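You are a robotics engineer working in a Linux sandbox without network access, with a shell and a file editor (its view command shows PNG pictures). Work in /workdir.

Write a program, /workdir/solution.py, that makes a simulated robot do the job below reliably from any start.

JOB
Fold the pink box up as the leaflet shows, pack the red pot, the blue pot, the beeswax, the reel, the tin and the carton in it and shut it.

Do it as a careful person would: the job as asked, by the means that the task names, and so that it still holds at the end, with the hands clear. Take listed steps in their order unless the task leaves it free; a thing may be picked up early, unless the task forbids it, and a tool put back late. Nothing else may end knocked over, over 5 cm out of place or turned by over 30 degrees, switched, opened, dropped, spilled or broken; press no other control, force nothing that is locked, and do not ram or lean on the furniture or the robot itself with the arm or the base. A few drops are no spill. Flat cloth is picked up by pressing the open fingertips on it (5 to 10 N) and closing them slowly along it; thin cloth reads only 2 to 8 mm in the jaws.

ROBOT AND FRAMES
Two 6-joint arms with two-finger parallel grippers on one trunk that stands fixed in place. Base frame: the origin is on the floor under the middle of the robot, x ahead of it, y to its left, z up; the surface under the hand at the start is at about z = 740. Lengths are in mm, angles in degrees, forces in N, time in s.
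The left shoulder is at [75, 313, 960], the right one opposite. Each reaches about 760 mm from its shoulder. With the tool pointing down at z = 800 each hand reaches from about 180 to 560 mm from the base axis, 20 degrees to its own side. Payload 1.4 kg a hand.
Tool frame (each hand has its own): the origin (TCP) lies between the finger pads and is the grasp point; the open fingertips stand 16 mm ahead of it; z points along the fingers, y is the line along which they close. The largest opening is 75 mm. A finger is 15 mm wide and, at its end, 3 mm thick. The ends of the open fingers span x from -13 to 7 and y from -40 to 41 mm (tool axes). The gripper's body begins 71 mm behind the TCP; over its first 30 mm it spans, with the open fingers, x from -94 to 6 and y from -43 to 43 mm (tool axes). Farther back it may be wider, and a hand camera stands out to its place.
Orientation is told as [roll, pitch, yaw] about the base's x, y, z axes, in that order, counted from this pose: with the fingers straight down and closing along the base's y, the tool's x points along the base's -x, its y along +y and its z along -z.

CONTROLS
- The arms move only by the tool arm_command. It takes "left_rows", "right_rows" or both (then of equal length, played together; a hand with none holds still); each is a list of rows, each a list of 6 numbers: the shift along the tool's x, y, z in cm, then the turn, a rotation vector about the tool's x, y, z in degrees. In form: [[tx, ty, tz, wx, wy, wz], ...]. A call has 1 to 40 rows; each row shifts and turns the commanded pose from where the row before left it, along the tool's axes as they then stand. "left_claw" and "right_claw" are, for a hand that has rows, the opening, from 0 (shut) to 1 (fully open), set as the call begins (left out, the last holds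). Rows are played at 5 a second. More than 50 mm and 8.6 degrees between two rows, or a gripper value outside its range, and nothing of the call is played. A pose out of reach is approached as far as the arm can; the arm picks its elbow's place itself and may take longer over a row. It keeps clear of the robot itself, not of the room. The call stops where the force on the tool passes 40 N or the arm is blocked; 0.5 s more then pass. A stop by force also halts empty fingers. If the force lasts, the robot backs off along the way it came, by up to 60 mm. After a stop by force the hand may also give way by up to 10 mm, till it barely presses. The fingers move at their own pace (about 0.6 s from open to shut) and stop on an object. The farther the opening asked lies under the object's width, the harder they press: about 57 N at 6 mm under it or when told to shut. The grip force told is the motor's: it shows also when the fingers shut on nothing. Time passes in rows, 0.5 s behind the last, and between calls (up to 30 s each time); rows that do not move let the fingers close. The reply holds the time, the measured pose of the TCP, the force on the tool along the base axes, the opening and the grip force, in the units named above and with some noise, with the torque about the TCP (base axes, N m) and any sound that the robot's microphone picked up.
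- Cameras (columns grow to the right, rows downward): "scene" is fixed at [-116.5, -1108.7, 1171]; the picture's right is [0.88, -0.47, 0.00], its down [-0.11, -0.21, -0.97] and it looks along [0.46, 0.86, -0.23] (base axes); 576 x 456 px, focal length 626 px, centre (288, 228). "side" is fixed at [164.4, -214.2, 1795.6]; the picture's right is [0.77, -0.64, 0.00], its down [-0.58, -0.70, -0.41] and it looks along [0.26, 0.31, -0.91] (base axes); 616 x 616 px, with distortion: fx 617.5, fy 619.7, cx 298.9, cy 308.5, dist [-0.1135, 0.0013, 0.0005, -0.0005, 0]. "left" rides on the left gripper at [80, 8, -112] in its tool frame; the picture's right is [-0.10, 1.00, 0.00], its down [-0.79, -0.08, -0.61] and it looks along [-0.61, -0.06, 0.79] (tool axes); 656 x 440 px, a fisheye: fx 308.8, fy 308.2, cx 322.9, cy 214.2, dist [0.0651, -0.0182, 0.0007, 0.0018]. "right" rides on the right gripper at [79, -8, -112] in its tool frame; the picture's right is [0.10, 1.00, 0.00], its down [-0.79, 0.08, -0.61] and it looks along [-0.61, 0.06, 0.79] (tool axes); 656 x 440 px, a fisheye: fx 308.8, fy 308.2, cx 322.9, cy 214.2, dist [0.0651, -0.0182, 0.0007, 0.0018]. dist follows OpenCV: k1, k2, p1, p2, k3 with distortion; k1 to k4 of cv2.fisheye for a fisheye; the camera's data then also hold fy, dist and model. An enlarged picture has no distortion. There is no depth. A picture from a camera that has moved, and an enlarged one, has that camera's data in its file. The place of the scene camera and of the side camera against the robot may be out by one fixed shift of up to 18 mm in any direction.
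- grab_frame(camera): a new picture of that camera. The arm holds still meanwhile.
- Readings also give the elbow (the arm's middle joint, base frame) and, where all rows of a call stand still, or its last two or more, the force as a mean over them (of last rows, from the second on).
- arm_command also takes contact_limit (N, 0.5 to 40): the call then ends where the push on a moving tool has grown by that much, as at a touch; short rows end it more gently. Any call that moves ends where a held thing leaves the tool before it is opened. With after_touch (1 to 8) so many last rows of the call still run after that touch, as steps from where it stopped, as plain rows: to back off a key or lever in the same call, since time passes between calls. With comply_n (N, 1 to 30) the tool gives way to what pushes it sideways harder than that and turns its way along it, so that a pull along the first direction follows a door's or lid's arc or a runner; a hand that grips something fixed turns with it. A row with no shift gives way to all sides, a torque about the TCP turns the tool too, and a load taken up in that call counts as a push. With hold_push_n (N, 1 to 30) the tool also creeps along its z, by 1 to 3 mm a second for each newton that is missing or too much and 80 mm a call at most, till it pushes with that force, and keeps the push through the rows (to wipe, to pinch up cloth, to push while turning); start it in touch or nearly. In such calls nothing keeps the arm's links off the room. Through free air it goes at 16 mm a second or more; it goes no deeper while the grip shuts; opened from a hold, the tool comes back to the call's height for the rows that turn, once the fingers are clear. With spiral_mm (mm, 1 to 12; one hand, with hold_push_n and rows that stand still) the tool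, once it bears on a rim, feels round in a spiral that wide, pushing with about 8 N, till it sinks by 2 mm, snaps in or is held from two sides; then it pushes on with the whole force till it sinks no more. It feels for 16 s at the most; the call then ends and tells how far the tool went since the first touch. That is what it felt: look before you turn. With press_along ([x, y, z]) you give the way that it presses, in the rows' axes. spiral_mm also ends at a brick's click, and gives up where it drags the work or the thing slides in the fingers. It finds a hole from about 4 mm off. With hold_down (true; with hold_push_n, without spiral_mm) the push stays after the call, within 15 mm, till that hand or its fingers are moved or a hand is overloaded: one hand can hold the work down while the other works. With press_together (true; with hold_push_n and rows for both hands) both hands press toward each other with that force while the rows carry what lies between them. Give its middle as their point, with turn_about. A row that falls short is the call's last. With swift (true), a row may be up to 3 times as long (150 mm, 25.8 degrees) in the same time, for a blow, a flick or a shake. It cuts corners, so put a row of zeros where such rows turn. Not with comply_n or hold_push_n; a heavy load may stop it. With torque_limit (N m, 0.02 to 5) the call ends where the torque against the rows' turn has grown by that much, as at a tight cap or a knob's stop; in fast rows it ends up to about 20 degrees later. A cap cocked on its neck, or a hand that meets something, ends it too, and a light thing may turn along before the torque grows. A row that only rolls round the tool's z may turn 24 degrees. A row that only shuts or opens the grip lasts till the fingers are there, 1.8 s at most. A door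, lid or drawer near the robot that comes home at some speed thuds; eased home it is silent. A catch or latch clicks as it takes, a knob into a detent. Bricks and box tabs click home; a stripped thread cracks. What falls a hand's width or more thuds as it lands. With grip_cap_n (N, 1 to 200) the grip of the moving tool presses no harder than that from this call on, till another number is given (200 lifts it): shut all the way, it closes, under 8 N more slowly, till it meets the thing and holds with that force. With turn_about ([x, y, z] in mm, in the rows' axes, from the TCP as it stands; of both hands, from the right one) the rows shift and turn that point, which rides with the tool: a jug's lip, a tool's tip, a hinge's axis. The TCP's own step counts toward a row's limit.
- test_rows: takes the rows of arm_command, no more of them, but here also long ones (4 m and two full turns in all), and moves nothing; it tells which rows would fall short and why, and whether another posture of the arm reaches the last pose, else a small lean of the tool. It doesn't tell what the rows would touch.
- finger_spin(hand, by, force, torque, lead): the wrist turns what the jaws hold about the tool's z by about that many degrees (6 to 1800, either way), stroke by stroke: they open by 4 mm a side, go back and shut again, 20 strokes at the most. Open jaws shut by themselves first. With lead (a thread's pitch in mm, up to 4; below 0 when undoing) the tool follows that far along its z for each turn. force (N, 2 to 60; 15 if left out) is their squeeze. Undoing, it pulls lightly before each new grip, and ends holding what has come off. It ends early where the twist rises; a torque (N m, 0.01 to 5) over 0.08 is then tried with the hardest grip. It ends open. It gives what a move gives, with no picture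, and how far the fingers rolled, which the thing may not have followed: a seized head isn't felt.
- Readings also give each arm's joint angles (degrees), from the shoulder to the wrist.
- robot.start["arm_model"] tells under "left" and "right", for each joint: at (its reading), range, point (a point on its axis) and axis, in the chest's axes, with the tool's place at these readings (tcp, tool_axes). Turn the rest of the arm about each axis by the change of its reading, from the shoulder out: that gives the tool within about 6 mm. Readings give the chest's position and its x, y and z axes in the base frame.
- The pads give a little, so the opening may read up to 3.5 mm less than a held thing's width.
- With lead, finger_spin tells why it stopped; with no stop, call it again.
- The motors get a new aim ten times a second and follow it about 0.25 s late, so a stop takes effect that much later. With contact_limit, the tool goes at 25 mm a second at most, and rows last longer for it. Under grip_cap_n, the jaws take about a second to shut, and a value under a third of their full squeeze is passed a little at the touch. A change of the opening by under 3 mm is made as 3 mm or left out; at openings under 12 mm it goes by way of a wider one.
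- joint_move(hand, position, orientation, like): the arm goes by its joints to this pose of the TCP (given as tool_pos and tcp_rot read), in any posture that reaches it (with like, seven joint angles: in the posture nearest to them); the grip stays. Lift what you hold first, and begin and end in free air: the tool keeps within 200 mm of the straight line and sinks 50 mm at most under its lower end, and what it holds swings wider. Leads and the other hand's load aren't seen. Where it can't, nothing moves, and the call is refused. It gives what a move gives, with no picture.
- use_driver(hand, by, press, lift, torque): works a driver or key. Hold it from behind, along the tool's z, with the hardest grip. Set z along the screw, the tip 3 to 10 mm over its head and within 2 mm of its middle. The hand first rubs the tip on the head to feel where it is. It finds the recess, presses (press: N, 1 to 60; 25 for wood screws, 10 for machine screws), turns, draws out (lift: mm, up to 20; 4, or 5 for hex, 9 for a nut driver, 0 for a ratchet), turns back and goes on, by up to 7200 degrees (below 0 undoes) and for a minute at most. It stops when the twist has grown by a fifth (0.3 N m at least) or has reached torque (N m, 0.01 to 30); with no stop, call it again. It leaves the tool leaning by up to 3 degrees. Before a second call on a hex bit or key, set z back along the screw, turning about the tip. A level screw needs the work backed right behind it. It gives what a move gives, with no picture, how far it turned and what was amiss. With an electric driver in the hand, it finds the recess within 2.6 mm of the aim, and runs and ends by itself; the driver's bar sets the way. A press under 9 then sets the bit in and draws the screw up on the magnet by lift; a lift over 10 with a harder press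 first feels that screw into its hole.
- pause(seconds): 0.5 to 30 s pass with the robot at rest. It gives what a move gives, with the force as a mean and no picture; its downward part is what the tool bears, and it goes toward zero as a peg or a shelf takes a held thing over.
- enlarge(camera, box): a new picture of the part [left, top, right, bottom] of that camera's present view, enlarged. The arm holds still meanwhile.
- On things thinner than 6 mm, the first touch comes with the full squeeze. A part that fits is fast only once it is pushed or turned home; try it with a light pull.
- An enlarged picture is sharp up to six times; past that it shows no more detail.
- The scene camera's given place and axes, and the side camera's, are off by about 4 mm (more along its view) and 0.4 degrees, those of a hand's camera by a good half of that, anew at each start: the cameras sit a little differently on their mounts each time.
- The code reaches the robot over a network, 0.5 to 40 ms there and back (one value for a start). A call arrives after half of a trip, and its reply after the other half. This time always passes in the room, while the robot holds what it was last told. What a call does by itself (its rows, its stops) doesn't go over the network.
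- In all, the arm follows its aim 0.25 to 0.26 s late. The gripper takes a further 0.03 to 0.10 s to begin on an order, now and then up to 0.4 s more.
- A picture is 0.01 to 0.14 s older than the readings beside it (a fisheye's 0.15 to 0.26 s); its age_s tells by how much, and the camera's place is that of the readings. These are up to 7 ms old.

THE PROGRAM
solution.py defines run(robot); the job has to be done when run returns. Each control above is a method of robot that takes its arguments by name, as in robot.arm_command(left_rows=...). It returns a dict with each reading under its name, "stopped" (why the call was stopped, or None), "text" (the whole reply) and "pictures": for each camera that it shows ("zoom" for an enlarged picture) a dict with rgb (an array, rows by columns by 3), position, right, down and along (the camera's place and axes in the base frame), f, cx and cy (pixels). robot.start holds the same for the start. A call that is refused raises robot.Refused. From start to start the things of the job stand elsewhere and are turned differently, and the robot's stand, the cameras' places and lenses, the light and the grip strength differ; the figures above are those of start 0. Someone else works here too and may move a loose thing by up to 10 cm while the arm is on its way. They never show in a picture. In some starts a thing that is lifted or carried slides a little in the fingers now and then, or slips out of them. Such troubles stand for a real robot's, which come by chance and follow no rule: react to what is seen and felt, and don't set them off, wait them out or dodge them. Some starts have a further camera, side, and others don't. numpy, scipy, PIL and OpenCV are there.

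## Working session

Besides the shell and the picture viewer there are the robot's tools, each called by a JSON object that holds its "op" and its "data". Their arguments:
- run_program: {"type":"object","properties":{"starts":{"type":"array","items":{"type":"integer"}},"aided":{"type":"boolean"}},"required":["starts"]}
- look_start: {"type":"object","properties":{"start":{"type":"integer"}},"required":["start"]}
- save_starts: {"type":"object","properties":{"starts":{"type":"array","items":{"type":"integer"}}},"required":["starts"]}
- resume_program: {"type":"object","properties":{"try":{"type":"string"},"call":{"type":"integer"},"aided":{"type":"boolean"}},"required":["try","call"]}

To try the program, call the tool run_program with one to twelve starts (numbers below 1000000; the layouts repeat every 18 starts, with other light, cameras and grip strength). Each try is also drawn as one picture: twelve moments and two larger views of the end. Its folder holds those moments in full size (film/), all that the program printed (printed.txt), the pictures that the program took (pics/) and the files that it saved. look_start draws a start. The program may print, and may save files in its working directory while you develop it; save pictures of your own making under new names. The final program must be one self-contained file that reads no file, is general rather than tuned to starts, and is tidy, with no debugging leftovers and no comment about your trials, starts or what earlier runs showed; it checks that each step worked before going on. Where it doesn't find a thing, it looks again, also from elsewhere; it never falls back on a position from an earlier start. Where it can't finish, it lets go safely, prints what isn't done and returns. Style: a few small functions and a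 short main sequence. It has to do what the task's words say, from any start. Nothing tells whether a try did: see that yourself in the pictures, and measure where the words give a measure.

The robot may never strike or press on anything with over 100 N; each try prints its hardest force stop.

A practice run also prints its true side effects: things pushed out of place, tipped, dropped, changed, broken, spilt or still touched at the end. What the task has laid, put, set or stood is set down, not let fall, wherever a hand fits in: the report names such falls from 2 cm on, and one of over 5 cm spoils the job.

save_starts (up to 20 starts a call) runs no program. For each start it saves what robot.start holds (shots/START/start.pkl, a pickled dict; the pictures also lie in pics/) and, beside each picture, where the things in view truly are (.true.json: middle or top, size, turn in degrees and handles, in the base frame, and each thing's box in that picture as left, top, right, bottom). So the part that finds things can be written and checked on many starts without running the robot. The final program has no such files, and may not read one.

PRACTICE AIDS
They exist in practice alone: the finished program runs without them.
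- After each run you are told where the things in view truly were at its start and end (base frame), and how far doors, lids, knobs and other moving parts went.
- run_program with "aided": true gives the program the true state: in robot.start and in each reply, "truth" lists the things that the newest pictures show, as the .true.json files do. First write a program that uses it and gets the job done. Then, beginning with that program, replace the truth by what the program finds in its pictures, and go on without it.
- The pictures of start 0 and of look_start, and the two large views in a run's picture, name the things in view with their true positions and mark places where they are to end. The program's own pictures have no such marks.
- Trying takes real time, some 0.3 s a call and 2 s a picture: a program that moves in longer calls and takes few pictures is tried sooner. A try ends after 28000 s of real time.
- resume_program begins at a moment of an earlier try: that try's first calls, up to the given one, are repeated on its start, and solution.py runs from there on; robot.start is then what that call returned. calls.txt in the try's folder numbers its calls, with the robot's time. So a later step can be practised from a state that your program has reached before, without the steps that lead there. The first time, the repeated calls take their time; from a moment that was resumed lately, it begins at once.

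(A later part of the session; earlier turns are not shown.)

View /workdir/pics/m1.png

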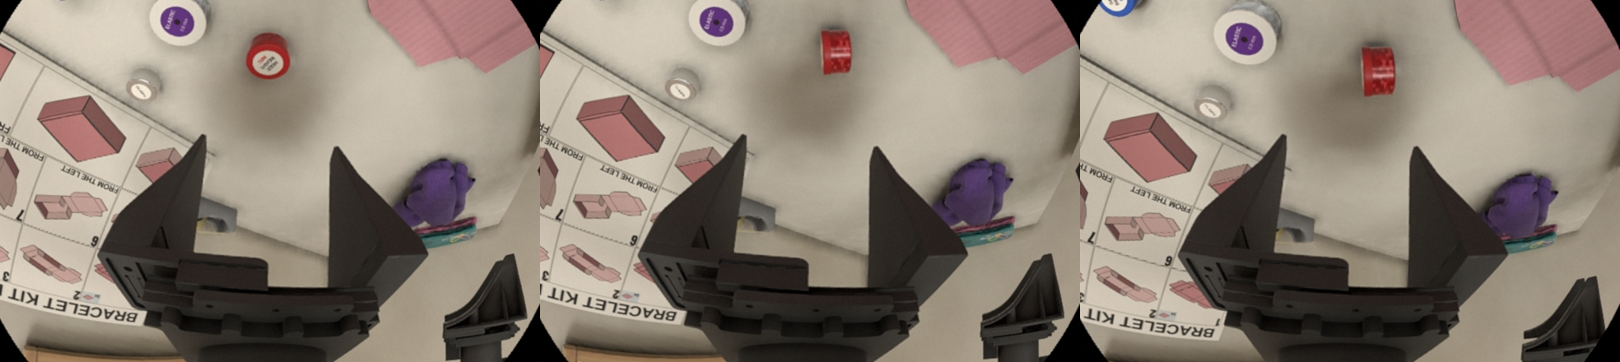

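```bash
cd /workdir && cat dev/c4_goods.py
```

```text
# The things to pack, and how they are found in a picture

class Good:
    """A thing to pack: half its length and width, its height, its colour, its place in the box and where it lies."""

    def __init__(self, name, half, height, colour, place):
        self.name, self.half, self.height, self.colour, self.place = name, np.array(half, float), height, colour, place
        self.round, self.spot, self.yaw, self.veer = half[0] == half[1], None, 0.0, 0

    def beyond(self, d, yaw):
        """How far the offsets d from its middle lie outside its footprint."""
        if self.round:
            return np.linalg.norm(d, axis=-1) - self.half[0]
        return (np.abs(d @ rotv([0, 0, yaw])[:2, :2]) - self.half).max(-1)

    def hull(self, margin=0.0):
        """Points round its top and its foot."""
        rim = np.array([heading(a)[:2] for a in range(0, 360, 20)])
        rim *= self.half + margin if self.round else 1 / np.abs(rim / (self.half + margin)).max(1)[:, None]
        return np.array([(*p, TABLE + z) for p in self.spot + rim @ rotv([0, 0, self.yaw])[:2, :2].T for z in (9 - margin, self.height + margin)])


def goods():
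    return [Good('red pot', (19, 19), 22, (0.84, -0.41, -0.43), (32, 52)),
            Good('blue pot', (19, 19), 22, (-0.36, -0.11, 0.47), (-30, 52)),
            Good('beeswax', (18.7, 18.7), 18, (0.38, 0.1, -0.48), (-32, 11)),
            Good('reel', (23, 23), 20, (0.03, -0.25, 0.22), (24, 9)),
            Good('tin', (17.5, 17.5), 19, None, (37, -32)),
            Good('carton', (25, 17), 21, (-0.11, 0.32, -0.21), (-24, -28))]


def chroma(rgb):
    mean = rgb.mean(-1, keepdims=True)
    return (rgb - mean) / (mean + 12)


def tint(rgb, colour):
    """How much of this colour each pixel has, from 0 to 1."""
    c, k = chroma(rgb), np.array(colour, np.float32)
    along = c @ k / (k @ k)
    across = np.linalg.norm(c - along[..., None] * k, axis=-1) / np.linalg.norm(k)
    return np.clip(2.2 * (along - across) - 0.6, 0, 1)


def mean_over(image, weights):
    return cv2.filter2D(image, -1, (weights / np.abs(weights).sum()).astype(np.float32), borderType=cv2.BORDER_CONSTANT)


def rim_score(rgb, d, cell, radii):
    """How well the picture's edges run along circles of these radii."""
    r = np.linalg.norm(d, axis=2)
    slope = np.gradient(cv2.GaussianBlur(np.log(rgb.mean(2) + 10), (0, 0), 1.2 / cell), cell)
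    slope, out = slope[0] + 1j * slope[1], (d[..., 0] + 1j * d[..., 1]) / (r + 1e-9)
    line, rims = slope**2 / (np.abs(slope)**2 + 0.006**2), np.any([np.abs(r - radius) < 1.3 for radius in radii], 0)
    return mean_over(line.real, rims * (out**2).real) + mean_over(line.imag, rims * (out**2).imag)


def tin_score(top, foot, d, cell):
    """The tin has no colour, a pale label and round edges."""
    r, light = np.linalg.norm(d, axis=2), np.log(top.mean(2) + 10)
    other = np.max([tint(top, goods()[3].colour), pink(top), np.linalg.norm(chroma(top), axis=2) > 0.45, top.max(2) < 62], 0).astype(np.float32)
    dull = np.clip(mean_over(light, np.abs(r - 21) < 7) - mean_over(light, np.abs(r - 8.5) < 3), -0.06, 0.3)
    return 0.6 * rim_score(top, d, cell, (12.7, 17.5)) + 0.2 * rim_score(foot, d, cell, [17.5]) - 2 * dull - 4 * mean_over(other, r < 18)


def slant(C, X):
    """How much further the camera is from these points than above them."""
    return np.linalg.norm(X - C[:3, 3], axis=-1) / (C[2, 3] - X[..., 2])


def likeness(good, pic, C, centre, half, cell, floor):
    """Places round centre, how much the picture looks like the thing standing at each, and its turn there."""
    n = int(39 / cell)
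    (X, top), (_, foot) = (overhead(pic, C, centre, half + n * cell, cell, floor + z) for z in (good.height, 2))
    d = cell * (np.indices((2 * n + 1, 2 * n + 1)).transpose(1, 2, 0) - n)
    r, yaws = np.linalg.norm(d, axis=2), np.arange(0, 180, 180 if good.round else 6)
    if good.name == 'tin':
        scores = [tin_score(top, foot, d, cell)]
    elif good.name == 'reel':
        scores = [mean_over(tint(top, good.colour), r < 12) - 1.6 * mean_over(tint(top, good.colour), np.abs(r - 18) < 4)]
    else:
        face = tint(top, good.colour)
        solid = np.minimum(face, tint(foot, good.colour))
        face, label = (face, 0.4 * mean_over(face, r < 11)) if good.round else ((face + solid) / 2, 0.2)
        scores = [mean_over(face, np.abs(out + 2.7) < 2.3) - mean_over(solid, np.abs(out - 3.5) < 2.5) - label for out in (good.beyond(d, a) for a in yaws)]
    sure = (slant(C, X) < 2.2) & (np.hypot(X[..., 0], np.abs(X[..., 1]) - 300) < 815)
    return [a[n:-n, n:-n] for a in (X, np.max(scores, 0) * sure, yaws[np.argmax(scores, 0)])]


def spot_good(bot, good, views, centre, half, cell, floor=0.0):
    """Note where the views show the thing, trusting the steeper ones more; False if they don't."""
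    finds = []
    for pic, C in views:
        X, score, yaw = likeness(good, pic, C, centre, half, cell, TABLE + floor)
        for g in bot.goods:
            if g is not good and g.spot is not None and good.name == 'tin':
                score[np.linalg.norm(X[..., :2] - g.spot, axis=2) < 22] = 0
        i = np.unravel_index(score.argmax(), score.shape)
        print(f'   {good.name} {score[i]:.2f}', X[i][:2], yaw[i], 'was', good.spot, true_spot(bot, good)) if len(views) == 1 or score[i] > 0.38 else 0
        if score[i] > (0.38 if good.colour else 0.6):
            finds.append((score[i] - 0.25 * slant(C, X[i]), X[i][:2], float(yaw[i])))
    if finds:
        _, good.spot, good.yaw = max(finds, key=lambda find: find[0])
    return bool(finds)


def bare_table(bot, pic, C, cell=4):
    """Places on the table, and how much room round each is free of all but the things to pack."""
    X, rgb = overhead(pic, C, (450, 0), 460, cell)
    slope = np.hypot(*np.gradient(cv2.GaussianBlur(np.log(rgb.mean(2) + 10), (0, 0), 0.8), cell))
    bare = (slope < 0.008) & (rgb.mean(2) > 70) & (np.linalg.norm(chroma(rgb), axis=2) < 0.3)
    for g in bot.goods:
        if g.spot is not None:
            bare |= np.linalg.norm(X[..., :2] - g.spot - 0.04 * (g.spot - C[:2, 3]), axis=2) < g.half[0] + 20
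    return X[::3, ::3, :2].reshape(-1, 2), cell * cv2.distanceTransform(bare.astype(np.uint8), cv2.DIST_L2, 5)[::3, ::3].ravel()
```

```bash
cd /workdir; ls; ls dev; wc -l dev/*.py; cat mk.sh
```

```text
__pycache__
dev
dev_bak_073
dev_bak_079
dev_bak_080
dev_bak_087
dev_bak_088
dev_bak_091
dev_bak_092
dev_bak_096
edit1.py
ev.py
ev2.py
final_A.py
km.py
lastopen.py
mk.sh
mkfinal.py
mkset.py
mont.py
ov.py
pics
runs
shots
sm.py
solution.py
start0
summ.py
t10.py
t11.py
t4.py
t6.py
t7.py
t8.py
t8b.py
t9.py
tk.py
w1.py
w2.py
w3.py
w4.py
x2.py
x3.py
x4.py
x5.py
xp
a_base.py
b_arm.py
base.py
bot0.py
c2_find.py
c3_cal.py
c4_goods.py
c5_fit.py
c_box.py
cal1.py
cam.py
d2_look.py
d_dev.py
dry.py
e1.py
e2.py
e3.py
e4.py
e5.py
e6.py
e7.py
e8.py
f_sk.py
f_sk_old.py
f_sk_v2.py
fit0.py
g_lid.py
g_lid_air.py
h_pack.py
off.py
z_main.py
zz_final.py
   129 dev/a_base.py
   247 dev/b_arm.py
    79 dev/base.py
    31 dev/bot0.py
    31 dev/c2_find.py
    56 dev/c3_cal.py
   117 dev/c4_goods.py
    82 dev/c5_fit.py
   167 dev/c_box.py
    37 dev/cal1.py
    34 dev/cam.py
    13 dev/d2_look.py
   101 dev/d_dev.py
    48 dev/dry.py
    23 dev/e1.py
    24 dev/e2.py
    39 dev/e3.py
    60 dev/e4.py
    31 dev/e5.py
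    81 dev/e6.py
     3 dev/e7.py
    33 dev/e8.py
   388 dev/f_sk.py
   298 dev/f_sk_old.py
   330 dev/f_sk_v2.py
    70 dev/fit0.py
   231 dev/g_lid.py
   258 dev/g_lid_air.py
   274 dev/h_pack.py
    35 dev/off.py
    77 dev/z_main.py
    26 dev/zz_final.py
  3453 total
#!/bin/bash
# mk.sh [upto] [run checkpoint]
cd /workdir/dev; cat a_base.py b_arm.py c_box.py c2_find.py c5_fit.py d_dev.py c3_cal.py c4_goods.py d2_look.py f_sk.py g_lid.py h_pack.py z_main.py > ../solution.py
if [ -n "$2" ]; then F="('$2', '$3')"; else F=None; fi
printf "\n\nUPTO, FROM = '${1:-done}', $F\n" >> ../solution.py
[ -n "$4" ] && cat "$4" >> ../solution.py
python3 -m py_compile ../solution.py
cp ../solution.py /tmp/devsol.py
```

```bash
cd /workdir; cat dev/h_pack.py; cat dev/c4_goods.py; cat dev/zz_final.py
```

```text
# Moving the things

LEANS = (25, 32, 39, 46)  # of a hand that takes a thing; more lean reaches further
CARRY, SLIDE = 74.0, 12.0  # the height of a carried thing, and how far short of its place in the box it comes down
# Points on the robot's own mounting plate, and on the blank's outline.
PLATE = np.array(list(product((100.0, 130, 160, 190), range(-420, 421, 20), (845, 865, 885))))
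OUTLINE = np.array([(*(a + t * (np.array(b) - a)), CARD / 2, i) for i, (_, _, _, outline, _) in enumerate(PANELS.values())
                    for a, b in zip(np.array(outline), outline[1:] + outline[:1]) for t in np.linspace(0, 1, 2 + int(np.linalg.norm(b - a) / 8))])


def outline(bot, box=None):
    return apply(bot.box if box is None else box, place(stack(bot.angles), OUTLINE[:, :3], OUTLINE[:, 3].astype(int)))


def distance(P, Q):
    return np.linalg.norm(np.atleast_2d(P)[:, None, :2] - Q[:, :2], axis=2).min(1)


def in_box(bot, spots):
    """The u and v of spots on the table."""
    return apply(inv(bot.box), np.c_[np.atleast_2d(spots), np.zeros(len(np.atleast_2d(spots)))])[:, :2].T


def boxed(bot, good):
    return np.abs(in_box(bot, good.spot)).max() < 72


def obstacles(bot, good):
    points = np.vstack([PLATE, outline(bot)] + [g.hull() for g in bot.goods if g is not good])
    return points[points[:, 2] > TABLE + 8]


def clearance(points, T, opening):
    """How far the points stay from the hand's fingers, body and camera."""
    x, y, z = apply(inv(T), points).T
    d = np.minimum(TIP - z, 100)
    hand = np.max([-d, x - 6.5, 0.76 * (-x - 5.5 - 0.85 * d), np.abs(y) - opening / 2 - np.maximum(3 + 0.13 * d, 0.4 * d - 4), -z - 200], 0)
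    return min(hand.min(), np.sqrt((x - 86)**2 + (y / 1.3)**2 + (z + 120)**2).min() - 21)


class Clasp:
    """A way to hold a thing: by which hand, where its camera points and how far the hand leans that way."""

    def __init__(self, good, h, toward, lean):
        self.h, self.toward, self.lean = h, toward, lean
        self.width = 2 * good.half[int(abs(cos(toward - good.yaw)) > 0.7)]

    def at(self, spot, lift=0.0, back=0.0, toward=None):
        side = heading(self.toward if toward is None else toward)
        up = turned(UP, side, self.lean)
        tip = np.array([*spot, TABLE + lift + 10]) + up * (back - (7.5 - 5.5 * sin(self.lean)) / cos(self.lean))
        return tool_at(tip, np.cross(UP, side), up, side)

    def fits(self, bot, points, spot, toward, room):
        """Whether the hand gets to the spot and away from it, clear of the points."""
        poses = [self.at(spot, lift, back, toward) for lift, back in ((0, 0), (CARRY, 0), (0, 45), (CARRY, 35))]
        return (np.linalg.norm(spot - bot.arms[self.h].points[0][:2]) < 535 + 200 * sin(self.lean)
                and all(clearance(points, T, self.width + room) > 3 for T in poses) and all(reaches(bot, self.h, T, 3.5) for T in poses))


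def homeward(bot, h, spot):
    return bearing(bot.arms[h].points[0][:2] - spot)


def clasps(bot, good, hands, leans=LEANS, room=20):
    """The ways to take the thing where it lies, the best first."""
    points = obstacles(bot, good)
    for lean in leans:
        for h in sorted(hands, key=lambda h: h != bot.front):
            home = homeward(bot, h, good.spot)
            for toward in sorted(home + np.arange(-75, 76, 15) if good.round else good.yaw + np.arange(0, 360, 90), key=lambda t: -cos(t - home - good.veer)):
                clasp = Clasp(good, h, toward, lean)
                if clasp.fits(bot, points, good.spot, toward, room):
                    yield clasp
                    if good.round:
                        break


def berth(bot, good):
    """The free place in the box that is nearest to the thing's own."""
    places = good.place + np.mgrid[-70:71:2, -100:101:2].reshape(2, -1).T
    spots = apply(bot.box, np.c_[places, np.zeros(len(places))])[:, :2]
    cost = np.linalg.norm(places - good.place, axis=1) + 20 * np.maximum(np.abs(places - [0, 7]) + good.half - [62, 65], 0).sum(1)
    for g in bot.goods:
        if g is not good and boxed(bot, g):
            cost += 10 * np.maximum(good.half[1] + 5 - g.beyond(spots - SLIDE * bot.box[:2, 1] - g.spot, g.yaw), 0)
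    return spots[cost.argmin()]


def into_box(bot, good, room=20):
    """The clasp, spot and heading that take the thing straight to its place in the box, or None."""
    if in_box(bot, good.spot)[1, 0] < 35 or boxed(bot, good):
        for clasp in clasps(bot, good, [bot.front], LEANS[:1], room):
            if clasp.width == 2 * good.half[0]:
                return clasp, berth(bot, good), bearing(-bot.box[:, 1])


def layings(bot, good, barred):
    """Clasps, free spots and headings by which the thing can be moved, the spots near the front of the box first."""
    points, (u, v) = obstacles(bot, good), in_box(bot, bot.spots)
    free = (bot.room > 36) & ~barred & (distance(bot.spots, np.array([g.spot for g in bot.goods if g is not good])) > 72)
    free &= (distance(bot.spots, points) > 44) & ((np.abs(u) > 80) | (np.abs(v - 120) > 210))
    order = [i for i in np.argsort(np.linalg.norm(bot.spots - apply(bot.home, [0, -135, 0])[:2], axis=1)) if free[i]]
    for clasp in clasps(bot, good, bot.hands):
        for spot in bot.spots[order]:
            for toward in homeward(bot, clasp.h, spot) + np.array([0, 30, -30, 60, -60]):
                if clasp.fits(bot, points, spot, toward, 12):
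                    yield clasp, spot, toward


def onto_table(bot, good, barred, handy=False):
    """A way to lay the thing elsewhere, or None; if it is to lie handy, to where it can be packed from."""
    plans, was = [], (good.spot, good.yaw)
    for clasp, spot, toward in islice(layings(bot, good, barred), 400):
        good.spot, good.yaw = spot, good.yaw + toward - clasp.toward
        fine = not handy or into_box(bot, good, 28)
        good.spot, good.yaw = was
        if fine:
            return clasp, spot, toward
        plans += [(clasp, spot, toward)] * bool(np.linalg.norm(spot - good.spot) > 30)
    return plans[0] if plans else None


def survey(bot, wanted):
    """Look over the table from several places till the wanted things are found, the colourless tin last."""
    views, wanted = [], sorted(wanted, key=lambda g: g.colour is None)
    for shift in (0, 90, -90):
        for stance in SURVEYS:
            stand(bot, stance, shift, left_claw=1, right_claw=1)
            views += [(bot.picture(h), arm.eye()) for h, arm in bot.arms.items()]
            keep(bot, 'survey', 'left', views[-2][0]), keep(bot, 'survey', 'right', views[-1][0])
        while wanted and spot_good(bot, wanted[0], views, (470, 0), 520, 2.5):
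            wanted.pop(0)
        if not wanted:
            return views
    raise Failed(f'the {wanted[0].name} is not to be seen')


def sight_good(bot, good, clasp):
    """Look at the thing from over it; True if it lies where it was thought to."""
    h, arm, spot, yaw = clasp.h, bot.arms[clasp.h], good.spot, good.yaw
    park(bot, other(h))
    for lift, back in ((90, 35), (55, 35), (40, 110)):
        T = clasp.at(spot, lift, back)
        if reaches(bot, h, T, 3.5):
            reach(bot, h, T, 75, hold=1)
            views = [(bot.picture(h), arm.eye())]
            keep(bot, 'item', h, views[0][0], name=good.name)
            if spot_good(bot, good, views, spot, 130, 1.5, CARD * boxed(bot, good)):
                return np.linalg.norm(good.spot - spot) < 12 and (good.round or abs(sin(good.yaw - yaw)) < 0.2)
    survey(bot, [good])
    return False


def ferry(bot, h, T):
    """Waypoints to a pose as the joints lead there, but never lower than both ends."""
    arm = bot.arms[h]
    way = [arm.true(q) for q in np.linspace(arm.aim, arm.posture(arm.eased(T)), 9)]
    level = min(apply(way[i], TIP * UP)[2] for i in (0, -1))
    return [pose(max(0, level - apply(P, TIP * UP)[2]) * UP) @ P for P in way[1:]]


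def carry(bot, good, clasp, goal, toward, floor):
    """Set the thing down at goal, or back where it lay if that is blocked; True if it stayed in the fingers."""
    h, arm, origin = clasp.h, bot.arms[clasp.h], (good.spot, clasp.toward, CARD * boxed(bot, good))
    holding = lambda: abs(arm.opening + 1 - clasp.width) < 6
    at = lambda z, back=0: clasp.at(spot, level + z, back, way)
    spot, way, level = origin
    move(bot, h, at(10, 45), clasp.width + 20, step=25)
    if move(bot, h, [at(0, 25), at(0)], step=12, hold=1) and gap(arm.now, at(0))[0] < 8:
        move(bot, h, at(0), 0, hold=5, grip_cap_n=25)
        bot.carrier = h
    report(bot, f'took {good.name} {h} {clasp.toward:.0f} {clasp.lean}', bot.box, [h])
    via = [clasp.at(apply(bot.box, [0, -10, 0])[:2], CARRY, 0, toward)] * bool(floor)
    for place in ((goal, toward, floor), origin):
        up = at(CARRY - level)
        spot, way, level = place
        short = pose(-SLIDE * bot.box[:3, 1] * bool(level))
        for leg, step in (([up], 20), (via, 25), ([short @ at(CARRY - level)], 25), ([short @ at(12), short @ at(3), at(0)], 8)):
            if holding() and leg:
                move(bot, h, ferry(bot, h, leg[0]) if step > 20 else leg, step=step, hold=1)
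                good.spot = apply(arm.now @ inv(clasp.at((0, 0), level)), TABLE * UP)[:2]
        if not holding() or gap(arm.now, at(0))[0] < 15:
            break
    done, bot.carrier = holding(), None
    report(bot, f'down {done}', bot.box, [h])
    move(bot, h, arm.goal, max(arm.opening, clasp.width) + 9, hold=2, grip_cap_n=200)
    move(bot, h, [at(CARRY, back) for back in (0, 35)] if done else pose([0, 0, max(0, TABLE + 90 - arm.goal[2, 3])]) @ arm.goal, step=20)
    good.yaw += way - clasp.toward
    return done


def draw_in(bot, good):
    """Hook a finger over a thing that can't be taken where it lies, and draw it toward the nearer arm."""
    far, h = min((np.linalg.norm(good.spot - bot.arms[h].points[0][:2]), h) for h in bot.hands)
    clasp, home = Clasp(good, h, homeward(bot, h, good.spot), LEANS[-1]), heading(homeward(bot, h, good.spot))
    up, side = turned(UP, home, np.interp(far, (520, 680), (25, 62))), np.cross(home, UP) * bot.arms[h].side

    def at(s, z, f=0):
        return tool_at(np.array([*good.spot, TABLE + good.height + z]) + (s - good.half[0]) * home, np.cross(up, side), up, side), f * (0.5 * home * (s > 0) - UP)

    if sight_good(bot, good, clasp):
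        move(bot, h, at(40, 45), 0, step=20)
        move(bot, h, [at(-8, 14), at(-8, 0), at(-8, -3, 3), at(2, -3, 3), at(24, -3, 3), at(24, 6), at(55, 45)], step=10)
        report(bot, 'drawn', bot.box, [h])
        good.spot = good.spot + 28 * home[:2]
        sight_good(bot, good, clasp)


def shift(bot, good, plan, floor=0.0):
    """Carry out a plan, unless a close look shows that the thing lies elsewhere."""
    if plan is None:
        return draw_in(bot, good)
    clasp, goal, toward = plan
    yaw = good.yaw
    if sight_good(bot, good, clasp):
        clasp.toward += 0 if good.round else (good.yaw - yaw + 90) % 180 - 90
        if clasp.fits(bot, obstacles(bot, good), good.spot, clasp.toward, 14) and not carry(bot, good, clasp, goal, toward, floor):
            good.veer = -50 if good.veer > 0 else 50
            sight_good(bot, good, clasp)


def in_the_way(bot, spots, reach):
    """Whether things at these spots would meet the blank as it is slid home, or the hands as they fold it there."""
    u, v = apply(inv(bot.home), np.c_[spots, np.zeros(len(spots))]).T[:2]
    hit = np.any([(np.abs(u) < w + reach) & (v > a - reach) & (v < b + reach) for w, a, b in ((150, -150, 150), (135, 0, 290), (100, -300, 385))], 0)
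    gaps = [distance(spots, outline(bot, blend(bot.box, bot.home, t))) for t in np.linspace(0, 1, 13)]
    return hit | (np.min(gaps, 0) < np.minimum(reach + 15, gaps[0] - 3))


def clear_table(bot):
    """Lay the things that are in the way of the folding elsewhere."""
    barred = in_the_way(bot, bot.spots, 30) | (distance(bot.spots, outline(bot)) < 45)
    for _ in range(16):
        stray = [g for g in bot.goods if in_the_way(bot, g.spot[None], g.half[0])[0]]
        if not stray:
            return
        plans = ((g, onto_table(bot, g, barred)) for g in stray)
        shift(bot, *next((p for p in plans if p[1]), (stray[0], None)))
    raise Failed('the table is not clear for folding')


def gather(bot):
    """Lay the things where the hand at the box's front gets at them once the lid stands."""
    u, v = in_box(bot, bot.spots)
    bot.room[(u * near(bot)[0] < 70) & (np.abs(u) < 125) & (np.abs(v + 15) < 165)] = 99
    for _ in range(20):
        far = [g for g in bot.goods if not into_box(bot, g)]
        if not far:
            return
        plans = ((g, onto_table(bot, g, v > 30, True)) for g in far)
        shift(bot, *next((p for p in plans if p[1]), (far[0], None)))
        park(bot, bot.back)
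        look(bot, bot.front, -20, [])
    raise Failed('the things are not within reach of the box')


def pack(bot, good):
    """Put the thing in the box, and look whether it stands there in its place."""
    for attempt in range(8):
        plan = into_box(bot, good)
        if plan:
            shift(bot, good, plan, CARD)
        elif not boxed(bot, good):
            shift(bot, good, onto_table(bot, good, in_box(bot, bot.spots)[1] > 20, True))
        view = look(bot, bot.front, -20, ['back lid'])
        if boxed(bot, good) and not spot_good(bot, good, [view], good.spot, 60, 1.5, CARD):
            sight_good(bot, good, Clasp(good, bot.front, bearing(-bot.box[:, 1]), LEANS[0]))
        neat = np.linalg.norm(good.spot - berth(bot, good)) < 8 and (good.round or abs(sin(good.yaw - bearing(bot.box[:, 0]))) < 0.25)
        if boxed(bot, good) and (neat or attempt > 2 or not into_box(bot, good)):
            return
    raise Failed(f'the {good.name} is not in the box')


# The things to pack, and how they are found in a picture

class Good:
    """A thing to pack: half its length and width, its height, its colour, its place in the box and where it lies."""

    def __init__(self, name, half, height, colour, place):
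        self.name, self.half, self.height, self.colour, self.place = name, np.array(half, float), height, colour, place
        self.round, self.spot, self.yaw, self.veer = half[0] == half[1], None, 0.0, 0

    def beyond(self, d, yaw):
        """How far the offsets d from its middle lie outside its footprint."""
        if self.round:
            return np.linalg.norm(d, axis=-1) - self.half[0]
        return (np.abs(d @ rotv([0, 0, yaw])[:2, :2]) - self.half).max(-1)

    def hull(self, margin=0.0):
        """Points round its top and its foot."""
        rim = np.array([heading(a)[:2] for a in range(0, 360, 20)])
        rim *= self.half + margin if self.round else 1 / np.abs(rim / (self.half + margin)).max(1)[:, None]
        return np.array([(*p, TABLE + z) for p in self.spot + rim @ rotv([0, 0, self.yaw])[:2, :2].T for z in (9 - margin, self.height + margin)])


def goods():
    return [Good('red pot', (19, 19), 22, (0.84, -0.41, -0.43), (32, 52)),
            Good('blue pot', (19, 19), 22, (-0.36, -0.11, 0.47), (-30, 52)),
            Good('beeswax', (18.7, 18.7), 18, (0.38, 0.1, -0.48), (-32, 11)),
            Good('reel', (23, 23), 20, (0.03, -0.25, 0.22), (24, 9)),
            Good('tin', (17.5, 17.5), 19, None, (37, -32)),
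            Good('carton', (25, 17), 21, (-0.11, 0.32, -0.21), (-24, -28))]


def chroma(rgb):
    mean = rgb.mean(-1, keepdims=True)
    return (rgb - mean) / (mean + 12)


def tint(rgb, colour):
    """How much of this colour each pixel has, from 0 to 1."""
    c, k = chroma(rgb), np.array(colour, np.float32)
    along = c @ k / (k @ k)
    across = np.linalg.norm(c - along[..., None] * k, axis=-1) / np.linalg.norm(k)
    return np.clip(2.2 * (along - across) - 0.6, 0, 1)


def mean_over(image, weights):
    return cv2.filter2D(image, -1, (weights / np.abs(weights).sum()).astype(np.float32), borderType=cv2.BORDER_CONSTANT)


def rim_score(rgb, d, cell, radii):
    """How well the picture's edges run along circles of these radii."""
    r = np.linalg.norm(d, axis=2)
    slope = np.gradient(cv2.GaussianBlur(np.log(rgb.mean(2) + 10), (0, 0), 1.2 / cell), cell)
    slope, out = slope[0] + 1j * slope[1], (d[..., 0] + 1j * d[..., 1]) / (r + 1e-9)
    line, rims = slope**2 / (np.abs(slope)**2 + 0.006**2), np.any([np.abs(r - radius) < 1.3 for radius in radii], 0)
    return mean_over(line.real, rims * (out**2).real) + mean_over(line.imag, rims * (out**2).imag)


def tin_score(top, foot, d, cell):
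    """The tin has no colour, a pale label and round edges."""
    r, light = np.linalg.norm(d, axis=2), np.log(top.mean(2) + 10)
    other = np.max([tint(top, goods()[3].colour), pink(top), np.linalg.norm(chroma(top), axis=2) > 0.45, top.max(2) < 62], 0).astype(np.float32)
    dull = np.clip(mean_over(light, np.abs(r - 21) < 7) - mean_over(light, np.abs(r - 8.5) < 3), -0.06, 0.3)
    return 0.6 * rim_score(top, d, cell, (12.7, 17.5)) + 0.2 * rim_score(foot, d, cell, [17.5]) - 2 * dull - 4 * mean_over(other, r < 18)


def slant(C, X):
    """How much further the camera is from these points than above them."""
    return np.linalg.norm(X - C[:3, 3], axis=-1) / (C[2, 3] - X[..., 2])


def likeness(good, pic, C, centre, half, cell, floor):
    """Places round centre, how much the picture looks like the thing standing at each, and its turn there."""
    n = int(39 / cell)
    (X, top), (_, foot) = (overhead(pic, C, centre, half + n * cell, cell, floor + z) for z in (good.height, 2))
    d = cell * (np.indices((2 * n + 1, 2 * n + 1)).transpose(1, 2, 0) - n)
    r, yaws = np.linalg.norm(d, axis=2), np.arange(0, 180, 180 if good.round else 6)
    if good.name == 'tin':
        scores = [tin_score(top, foot, d, cell)]
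    elif good.name == 'reel':
        scores = [mean_over(tint(top, good.colour), r < 12) - 1.6 * mean_over(tint(top, good.colour), np.abs(r - 18) < 4)]
    else:
        face = tint(top, good.colour)
        solid = np.minimum(face, tint(foot, good.colour))
        face, label = (face, 0.4 * mean_over(face, r < 11)) if good.round else ((face + solid) / 2, 0.2)
        scores = [mean_over(face, np.abs(out + 2.7) < 2.3) - mean_over(solid, np.abs(out - 3.5) < 2.5) - label for out in (good.beyond(d, a) for a in yaws)]
    sure = (slant(C, X) < 2.2) & (np.hypot(X[..., 0], np.abs(X[..., 1]) - 300) < 815)
    return [a[n:-n, n:-n] for a in (X, np.max(scores, 0) * sure, yaws[np.argmax(scores, 0)])]


def spot_good(bot, good, views, centre, half, cell, floor=0.0):
    """Note where the views show the thing, trusting the steeper ones more; False if they don't."""
    finds = []
    for pic, C in views:
        X, score, yaw = likeness(good, pic, C, centre, half, cell, TABLE + floor)
        for g in bot.goods:
            if g is not good and g.spot is not None and good.name == 'tin':
                score[np.linalg.norm(X[..., :2] - g.spot, axis=2) < 22] = 0
        i = np.unravel_index(score.argmax(), score.shape)
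        print(f'   {good.name} {score[i]:.2f}', X[i][:2], yaw[i], 'was', good.spot, true_spot(bot, good)) if len(views) == 1 or score[i] > 0.38 else 0
        if score[i] > (0.38 if good.colour else 0.6):
            finds.append((score[i] - 0.25 * slant(C, X[i]), X[i][:2], float(yaw[i])))
    if finds:
        _, good.spot, good.yaw = max(finds, key=lambda find: find[0])
    return bool(finds)


def bare_table(bot, pic, C, cell=4):
    """Places on the table, and how much room round each is free of all but the things to pack."""
    X, rgb = overhead(pic, C, (450, 0), 460, cell)
    slope = np.hypot(*np.gradient(cv2.GaussianBlur(np.log(rgb.mean(2) + 10), (0, 0), 0.8), cell))
    bare = (slope < 0.008) & (rgb.mean(2) > 70) & (np.linalg.norm(chroma(rgb), axis=2) < 0.3)
    for g in bot.goods:
        if g.spot is not None:
            bare |= np.linalg.norm(X[..., :2] - g.spot - 0.04 * (g.spot - C[:2, 3]), axis=2) < g.half[0] + 20
    return X[::3, ::3, :2].reshape(-1, 2), cell * cv2.distanceTransform(bare.astype(np.uint8), cv2.DIST_L2, 5)[::3, ::3].ravel()
def steps(bot):
    """The job's steps in their order, each with the words that tell of it."""
    return [('finding the box and the things', lambda: find_all(bot)),
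            ('laying the blank out', lambda: lay_out(bot)),
            ('folding the side walls', lambda: fold_sides(bot)),
            ('turning the front ears in', lambda: fold_ears(bot, bot.front, 'fear')),
            ('turning the back ears in', lambda: fold_ears(bot, bot.back, 'bear')),
            ('locking the front wall', lambda: fold_front(bot)),
            ('bringing the things within reach', lambda: gather(bot)),
            ('folding the back wall up', lambda: raise_back(bot)),
            ('folding the wings and the flap', lambda: fold_lid_edges(bot)),
            *((f'packing the {good.name}', lambda good=good: pack(bot, good)) for good in bot.goods),
            ('shutting the lid', lambda: shut_lid(bot))]


def run(robot):
    bot = Bot(robot)
    todo = steps(bot)
    try:
        while todo:
            todo[0][1]()
            todo.pop(0)
        print('The box is folded, packed and shut.')
    except (Failed, robot.Refused, ValueError, IndexError, TypeError) as error:
        print(f'Stopped: {error}. Not done: ' + ', '.join(words for words, _ in todo) + '.')
        withdraw(bot)
```

```bash
cd /workdir; rm -rf dev_bak_097; cp -r dev dev_bak_097; python3 mkfinal.py; wc solution.py; cp solution.py final_B.py; cat solution.py | head -420
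```

```text
undefined: set() lines 1803
 1803 11622 84115 solution.py
"""Fold the pink box, pack the six things in it and shut it.

Everything is found with the two hand cameras, which are first calibrated, along with the arms, on the flat blank.
Lengths are in mm, angles in degrees and forces in N. In the box's frame the origin lies under the middle of its base,
U runs across it and V toward its lid. The "front" hand is the one on the side of the box's front wall, the "back" hand
the one on the side of its lid. A waypoint is a pose of the tool, or a pair of a pose and the push to exert there.
"""
import re
from itertools import islice, product

import cv2
import numpy as np
from scipy.optimize import least_squares
from scipy.spatial.transform import Rotation as Rot

HANDS = ('left', 'right')
DOWN = np.diag([-1.0, 1.0, -1.0])
TABLE = 740.0
TIP = 16.0  # from the TCP to the fingertips
U, V, UP = np.eye(3)


class Failed(Exception):
    """A step that could not be brought about."""


# --- Geometry ---------------------------------------------------------------------------------------------------------


def rotv(v):
    return cv2.Rodrigues(np.radians(np.asarray(v, float)))[0]


def vec(R):
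    return np.degrees(Rot.from_matrix(R).as_rotvec())


def unit(v):
    return np.asarray(v, float) / np.linalg.norm(v)


def pose(p, R=np.eye(3)):
    T = np.eye(4)
    T[:3, :3], T[:3, 3] = R, p
    return T


def inv(T):
    return pose(-T[:3, :3].T @ T[:3, 3], T[:3, :3].T)


def apply(T, X):
    return np.asarray(X, float) @ T[:3, :3].T + T[:3, 3]


def about(point, v):
    """A turn by the rotation vector v about a point."""
    R = rotv(v)
    return pose(point - R @ point, R)


def flat_pose(x, y, yaw):
    return pose([x, y, TABLE], rotv([0, 0, yaw]))


def rpy(r, p, y):
    return Rot.from_euler('xyz', [r, p, y], degrees=True).as_matrix() @ DOWN


def blend(A, B, t):
    return pose(A[:3, 3] + t * (B[:3, 3] - A[:3, 3]), A[:3, :3] @ rotv(t * vec(A[:3, :3].T @ B[:3, :3])))


def gap(A, B):
    """The distance and the angle between two poses."""
    return np.linalg.norm(A[:3, 3] - B[:3, 3]), np.linalg.norm(vec(A[:3, :3].T @ B[:3, :3]))


def read_pose(r, h):
    return pose(r[h + '_tool_pos'], rpy(*r[h + '_tcp_rot']))


def cam_pose(pic):
    return pose(pic['position'], Rot.from_matrix(np.array([pic['right'], pic['down'], pic['along']]).T).as_matrix())


def project(pic, c):
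    """Pixels of points given in the camera's frame."""
    x, y, z = c[..., 0], c[..., 1], c[..., 2]
    k = pic.get('dist')
    if pic.get('model') == 'fisheye':
        r = np.hypot(x, y) + 1e-9
        t = np.arctan2(r, z)
        s = t * (1 + t**2 * (k[0] + t**2 * (k[1] + t**2 * (k[2] + t**2 * k[3])))) / r
    else:
        s = 1 / np.maximum(z, 1.0)
        if k is not None:
            r2 = np.minimum((x * x + y * y) * s * s, 1.5)
            s = s * (1 + r2 * (k[0] + r2 * k[1]))
    return np.stack([pic['f'] * x * s + pic['cx'], pic.get('fy', pic['f']) * y * s + pic['cy']], -1)


def tool_at(tip, line, up, camera):
    """The tool's pose from the middle of its fingertips, its closing line, the way up it and its camera's side."""
    z = -unit(up)
    y = unit(line - z * np.dot(line, z))
    y = y * np.sign(np.cross(y, z) @ camera)
    return pose(np.asarray(tip) - TIP * z, np.array([np.cross(y, z), y, z]).T)


def sin(a):
    return np.sin(np.radians(a))


def cos(a):
    return np.cos(np.radians(a))


def turned(a, b, angle):
    """The direction a, turned toward the direction b."""
    return a * cos(angle) + b * sin(angle)


def heading(angle):
    return turned(U, V, angle)


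def bearing(d):
    return np.degrees(np.arctan2(d[1], d[0]))


# --- The arms ---------------------------------------------------------------------------------------------------------

REAL = [0, 1, 3, 4, 5, 6]  # the joints that move, of the seven that are read
LAG = np.array([0.15, 0.85, 0.55, 0.4, 0.42, 0.4])  # how far friction keeps each joint behind its command
STIFF = np.array([70, 70, 70, 11, 11, 10.0])  # N m per radian
NO_PUSH = np.zeros(6)
PALE = np.array([1.06, 1, 0.91])  # the table's colour in a balanced picture


class Arm:
    """One arm: its chain of joints, its calibration and the command it follows."""

    def __init__(self, start, name):
        m, chest = start['arm_model'][name], np.array(start['chest position'])
        self.name = name
        self.q0 = np.array(m['at'])[REAL]
        self.lo, self.hi = np.array(m['range'])[REAL].T
        self.points = np.array(m['point'])[REAL] + chest
        self.axes = np.array([unit(a) for a in np.array(m['axis'])[REAL]])
        self.T0 = pose(np.array(m['tcp']) + chest, Rot.from_matrix(np.array(m['tool_axes']).T).as_matrix())
        self.offset, self.seat = np.zeros(6), np.eye(4)
        self.side = 1 if name == 'left' else -1
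        self.mount = self.told_mount = inv(read_pose(start, name)) @ cam_pose(start['pictures'][name])
        self.read(start)
        self.resync()

    def chain(self, q):
        """The tool's pose as the robot reads it, and a point on each joint and its axis."""
        T, pts, axs = np.eye(4), np.empty((6, 3)), np.empty((6, 3))
        for i, d in enumerate(q - self.q0):
            pts[i], axs[i] = apply(T, self.points[i]), T[:3, :3] @ self.axes[i]
            T = T @ about(self.points[i], self.axes[i] * d)
        return T @ self.T0, pts, axs

    def solve(self, T, q, margin=0.0):
        q = np.array(q, float)
        for _ in range(30):
            F, pts, axs = self.chain(q)
            e = np.r_[T[:3, 3] - F[:3, 3], 200 * cv2.Rodrigues(T[:3, :3] @ F[:3, :3].T)[0].ravel()]
            if np.linalg.norm(e) < 0.05:
                break
            J = np.vstack([np.cross(axs, F[:3, 3] - pts).T, 200 * axs.T])
            d = np.degrees(J.T @ np.linalg.solve(J @ J.T + 20 * np.eye(6), e))
            q = np.clip(q + d / max(1, np.abs(d).max() / 25), self.lo + margin, self.hi - margin)
        return q, np.linalg.norm(e)

    def sag(self, q):
        """How far the hand's weight bends the wrist beyond its readings."""
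        T, pts, axs = self.chain(q)
        lever = np.cross(apply(T, [-35, 0, -100]) - pts, [0, 0, -1])
        return (lever * axs).sum(1) * np.array([0, 0, 0, 0.006, 0.007, 0])

    def true(self, q):
        return self.seat @ self.chain(q + self.offset + self.sag(q))[0]

    def eye(self, q=None):
        return self.true(self.q if q is None else q) @ self.mount

    def joints(self, T, seed, margin=3.0):
        q, err = self.solve(inv(self.seat) @ T, seed + self.offset, margin)
        return q - self.offset - self.sag(q), err

    def posture(self, T, margin=3.0):
        """Joint angles for a pose, however far off it is, or None."""
        out = T[:2, 3] - self.points[0][:2]
        for roll in (0, 75, -75):
            q, err = self.joints(T, np.array([np.degrees(np.arctan2(out[1], out[0])), 45, 85, 50, 90, roll]), margin)
            if err < 1:
                return q

    def eased(self, T):
        """The pose, leaned about the fingertips toward the arm's foot by as little as brings it within reach."""
        tip = apply(T, TIP * UP)
        for lean in range(0, 13, 2):
            leaned = about(tip, lean * unit(np.cross(UP, self.points[0] - tip))) @ T
            if self.posture(leaned) is not None:
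                return leaned
        raise Failed(f'the {self.name} hand does not reach {T[:3, 3].round()}')

    def read(self, r):
        self.q = self.solve(read_pose(r, self.name), np.array(r[self.name + '_joint angles'])[REAL], -5)[0]
        self.force = np.array(r.get(self.name + '_mean force', r[self.name + '_wrist_force']))
        self.opening = r[self.name + '_opening']

    def resync(self):
        """After a stop, go on from where the arm stands."""
        self.aim, self.lead, self.push, self.adrift = self.q.copy(), np.zeros(6), NO_PUSH, True

    def give(self, q):
        """Degrees that the joints give per newton at the fingertips."""
        T, pts, axs = self.chain(q)
        return np.degrees(np.hstack([np.cross(axs, apply(T, [0, 0, TIP]) - pts), axs]) / 1000 / STIFF[:, None])

    def command(self, aim, lead, push):
        return self.chain(aim + lead + self.give(aim) @ push)[0]

    def bearable(self, q, push):
        """The push, lessened so that the command stays near enough to the tool not to count as blocked."""
        far = gap(self.command(q, 0, push), self.chain(q)[0])[0] if push.any() else 0
        return push * min(1, 86 / (far + 1e-6))

    @property
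    def load(self):
        """The force that the fingertips exert, from how far the joints are held back."""
        G, w = self.give(self.q), 1 / (LAG + 0.2)
        return np.linalg.lstsq(G[:, :3] * w[:, None], (self.aim + G @ self.push - self.q) * w, rcond=None)[0]

    @property
    def now(self):
        return self.true(self.q)

    @property
    def goal(self):
        return self.true(self.aim)

    def rows(self, path):
        """Rows that lead through the joint path, ahead of it by the joints' friction."""
        rows, states, aim, lead = [], [], self.aim, self.lead
        last = self.command(aim, lead, self.push)
        for q, push in path:
            lead = np.clip(lead + 3 * (q - aim), -LAG, LAG)
            aim, T = q, self.command(q, lead, push)
            D, last = inv(last) @ T, T
            rows.append([float(x) for x in np.r_[D[:3, 3] / 10, vec(D[:3, :3])]])
            states.append((aim, lead, push))
        return rows, states


class Bot:
    """The robot, and what is known of the box and the things."""

    def __init__(self, robot):
        self.robot, self.reply, self.clicks = robot, robot.start, 0
        self.arms, self.casts = {h: Arm(robot.start, h) for h in HANDS}, {h: [] for h in HANDS}
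        self.hands, self.held, self.carrier = HANDS, None, None
        self.box, self.angles = None, dict.fromkeys([*NAMES, 'roll'], 0.0)
        self.front = self.back = self.home = self.spots = self.room = None
        self.goods, self.shots = goods(), []

    def take(self, reply):
        self.reply = reply
        self.clicks += reply.get('heard', '').count('click')
        for a in self.arms.values():
            a.read(reply)

    def plan(self, ways, step, turn):
        """Joint paths of equal length that lead the hands straight from waypoint to waypoint."""
        paths = {h: [(self.arms[h].aim, self.arms[h].push)] for h in ways}
        for i in range(max(map(len, ways.values()))):
            legs, n = {}, 1
            for h, way in ways.items():
                w, (q, push) = way[min(i, len(way) - 1)], paths[h][-1]
                B, end = w if isinstance(w, tuple) else (w, NO_PUSH)
                B = B if self.arms[h].joints(B, q)[1] < 3 else self.arms[h].eased(B)
                legs[h] = self.arms[h].true(q), B, push, np.r_[end, NO_PUSH][:6]
                d, a = gap(*legs[h][:2])
                n = max(n, int(np.ceil(max(d / step, a / turn, np.linalg.norm(end[:3] - push[:3]) / 1.5) - 0.05)))
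            for h, (A, B, push, end) in legs.items():
                for t in np.arange(1, n + 1) / n:
                    q, err = self.arms[h].joints(blend(A, B, t), paths[h][-1][0])
                    paths[h].append((q, self.arms[h].bearable(q, push + t * (end - push))))
                if err > 3:
                    raise Failed(f'the {h} hand does not reach {B[:3, 3].round()}')
        return {h: p[1:] for h, p in paths.items()}

    def split(self, paths):
        """The joint paths, with more steps where one would be too long for a row."""
        while True:
            rows = np.array([self.arms[h].rows(p)[0] for h, p in paths.items()])
            parts = np.ceil((np.linalg.norm(rows.reshape(len(rows), -1, 2, 3), axis=3) / [4.9, 8.4]).max((0, 2))
                            + 1e-6).astype(int)
            if parts.max() == 1:
                return paths
            paths = {h: [(a[0] + (b[0] - a[0]) * t, a[1] + (b[1] - a[1]) * t)
                         for a, b, n in zip([(self.arms[h].aim, self.arms[h].push)] + p, p, parts)
                         for t in np.arange(1, n + 1) / n]
                     for h, p in paths.items()}

    def play(self, paths, hold=0, **options):
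        """Play joint paths; False if force or reach stopped them.

        A stop slackens both arms, so a hand that holds the box then presses anew.
        """
        paths = {h: p + p[-1:] * hold for h, p in paths.items()}
        while all(paths.values()):
            paths = self.split(paths)
            made = {h: self.arms[h].rows(p[:40]) for h, p in paths.items()}
            r = self.robot.arm_command(**{h + '_rows': rows for h, (rows, _) in made.items()}, **options)
            self.take(r)
            stop, short = r['stopped'] or '', [k for k in r if 'out of reach' in k]
            for h, arm in self.arms.items():
                if stop or any(k.startswith(h) for k in short):
                    arm.resync()
                elif h in made:
                    arm.aim, arm.lead, arm.push = made[h][1][-1]
            if stop and self.held and self.held[0] not in paths:
                self.go(**{self.held[0]: (self.arms[self.held[0]].now, self.held[1])})
            slip = re.search(r'row (\d+).*left the tool', stop)
            if (stop or short) and not slip:
                return False
            paths = {h: p[int(slip[1]) if slip else 40:] for h, p in paths.items()}
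        return True

    def go(self, step=36, turn=6, **kw):
        """Along waypoints, given as left= and right=."""
        ways = {h: kw.pop(h) for h in HANDS if h in kw}
        ways = {h: w if isinstance(w, list) else [w] for h, w in ways.items()}
        return self.play(self.plan(ways, step, turn), **kw)

    def swing(self, **kw):
        """Through free air, by the joints."""
        ends = {h: self.arms[h].posture(self.arms[h].eased(kw.pop(h))) for h in HANDS if h in kw}
        n = 1
        while True:
            paths = {h: list(np.linspace(self.arms[h].aim, q, n + 1)) for h, q in ends.items()}
            poses = [[self.arms[h].chain(q)[0] for q in p] for h, p in paths.items()]
            worst = max(max(d / 36, a / 6) for p in poses for d, a in map(gap, p, p[1:]))
            if worst <= 1:
                return self.play({h: [(q, NO_PUSH) for q in p[1:]] for h, p in paths.items()}, **kw)
            n = max(n + 1, int(n * worst))

    def anchor(self, h):
        """In free air, make the robot's own command the one that is known here."""
        arm = self.arms[h]
        if arm.adrift:
            T = arm.chain(arm.aim)[0]
            turn = Rot.from_matrix(T[:3, :3] @ DOWN).as_euler('xyz', degrees=True)
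            try:
                self.take(self.robot.joint_move(hand=h, position=T[:3, 3].tolist(), orientation=turn.tolist()))
            except self.robot.Refused:
                return
            arm.lead, arm.push, arm.adrift = np.zeros(6), NO_PUSH, False

    def picture(self, h):
        self.take(self.robot.pause(seconds=0.5))
        return self.balanced(h, self.robot.grab_frame(camera=h)['pictures'][h])

    def balanced(self, h, pic):
        """The picture without its camera's colour cast, which shows on the pale table and walls."""
        pale = pic['rgb'][::4, ::4].reshape(-1, 3) + 1.0
        pale = pale[(pale.mean(1) > 90) & (pale.max(1) < 250) & ~pink(pale)]
        if len(pale) > 1500:
            self.casts[h].append(np.median(pale / pale[:, 1:2], 0))
        return {**pic, 'rgb': np.uint8(np.clip(pic['rgb'] * PALE / np.median(self.casts[h] or [PALE], 0), 0, 255))}


# --- The box's shape, and how it is found in a picture ----------------------------------------------------------------

CARD = 3.0  # its thickness


def mirrored(half):
    return half + [(-u, v) for u, v in half[::-1]]


def blank():
    """The blank's panels: parent, a point on the crease, its axis, the outline and the outline's creased sides.

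    'fear' and 'bear' are the side walls' front and back ears; + and - tell on which side of U a panel lies.
    """
    panels = {
        'base': (None, (0, 0), (1, 0), mirrored([(76.5, 81.5), (76.5, -81.5)]), {0, 1, 2, 3}),
        'front': ('base', (0, -81.5), (-1, 0), mirrored([(78, -81.5), (78, -129.5)]), {1, 3}),
        'top': ('front', (0, -129.5), (-1, 0), mirrored([(73.4, -129.5), (73.4, -135.5)]), {1, 3}),
        'inner': ('top', (0, -135.5), (-1, 0),
                  mirrored([(73.2, -135.5), (71, -182.7), (57.5, -182.7), (57.5, -185.7), (26, -185.7), (26, -182.7)]),
                  {11}),
        'back': ('base', (0, 81.5), (1, 0), mirrored([(76.5, 129.5), (76.5, 81.5)]), {1, 3}),
        'lid': ('back', (0, 129.5), (1, 0), mirrored([(72.2, 283), (72.2, 129.5)]), {0, 1, 2, 3}),
        'flap': ('lid', (0, 283), (1, 0), mirrored([(55.7, 322.6), (67.5, 283)]), {1}),
    }
    for s, n in ((1, '+'), (-1, '-')):
        for name, parent, point, axis, outline, creased in (
                ('side', 'base', (76.5, 0), (0, -s),
                 [(76.5, 78.7), (124.3, 78.7), (124.3, -78.5), (76.5, -78.5)], {0, 2, 3}),
                ('fear', 'side' + n, (0, -78.5), (-1, 0),
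                 [(79.7, -78.5), (122.7, -78.5), (122.7, -118.7), (112.8, -138), (79.7, -138)], {0}),
                ('bear', 'side' + n, (0, 78.7), (1, 0),
                 [(79.7, 78.7), (122.7, 78.7), (122.7, 113.6), (112.6, 134), (79.7, 134)], {0}),
                ('wing', 'lid', (72.2, 0), (0, -s), [(72.2, 276), (112.2, 261), (112.2, 180.4), (106.4, 168), (98, 155),
                                                     (89.6, 144), (83, 139), (72.2, 136.7)], {7})):
            panels[name + n] = (parent, (s * point[0], point[1]), axis, [(s * u, v) for u, v in outline], creased)
    return panels


PANELS = blank()
NAMES = list(PANELS)
TRAY = np.array(list(product((-90, 90), (-60, 100), (0, 120))), float)  # the room it takes while it is tipped
SLOTS = [[(s * 23.8, -72.9), (s * 60.3, -72.9), (s * 60.3, -77.5), (s * 23.8, -77.5)] for s in (1, -1)]
```

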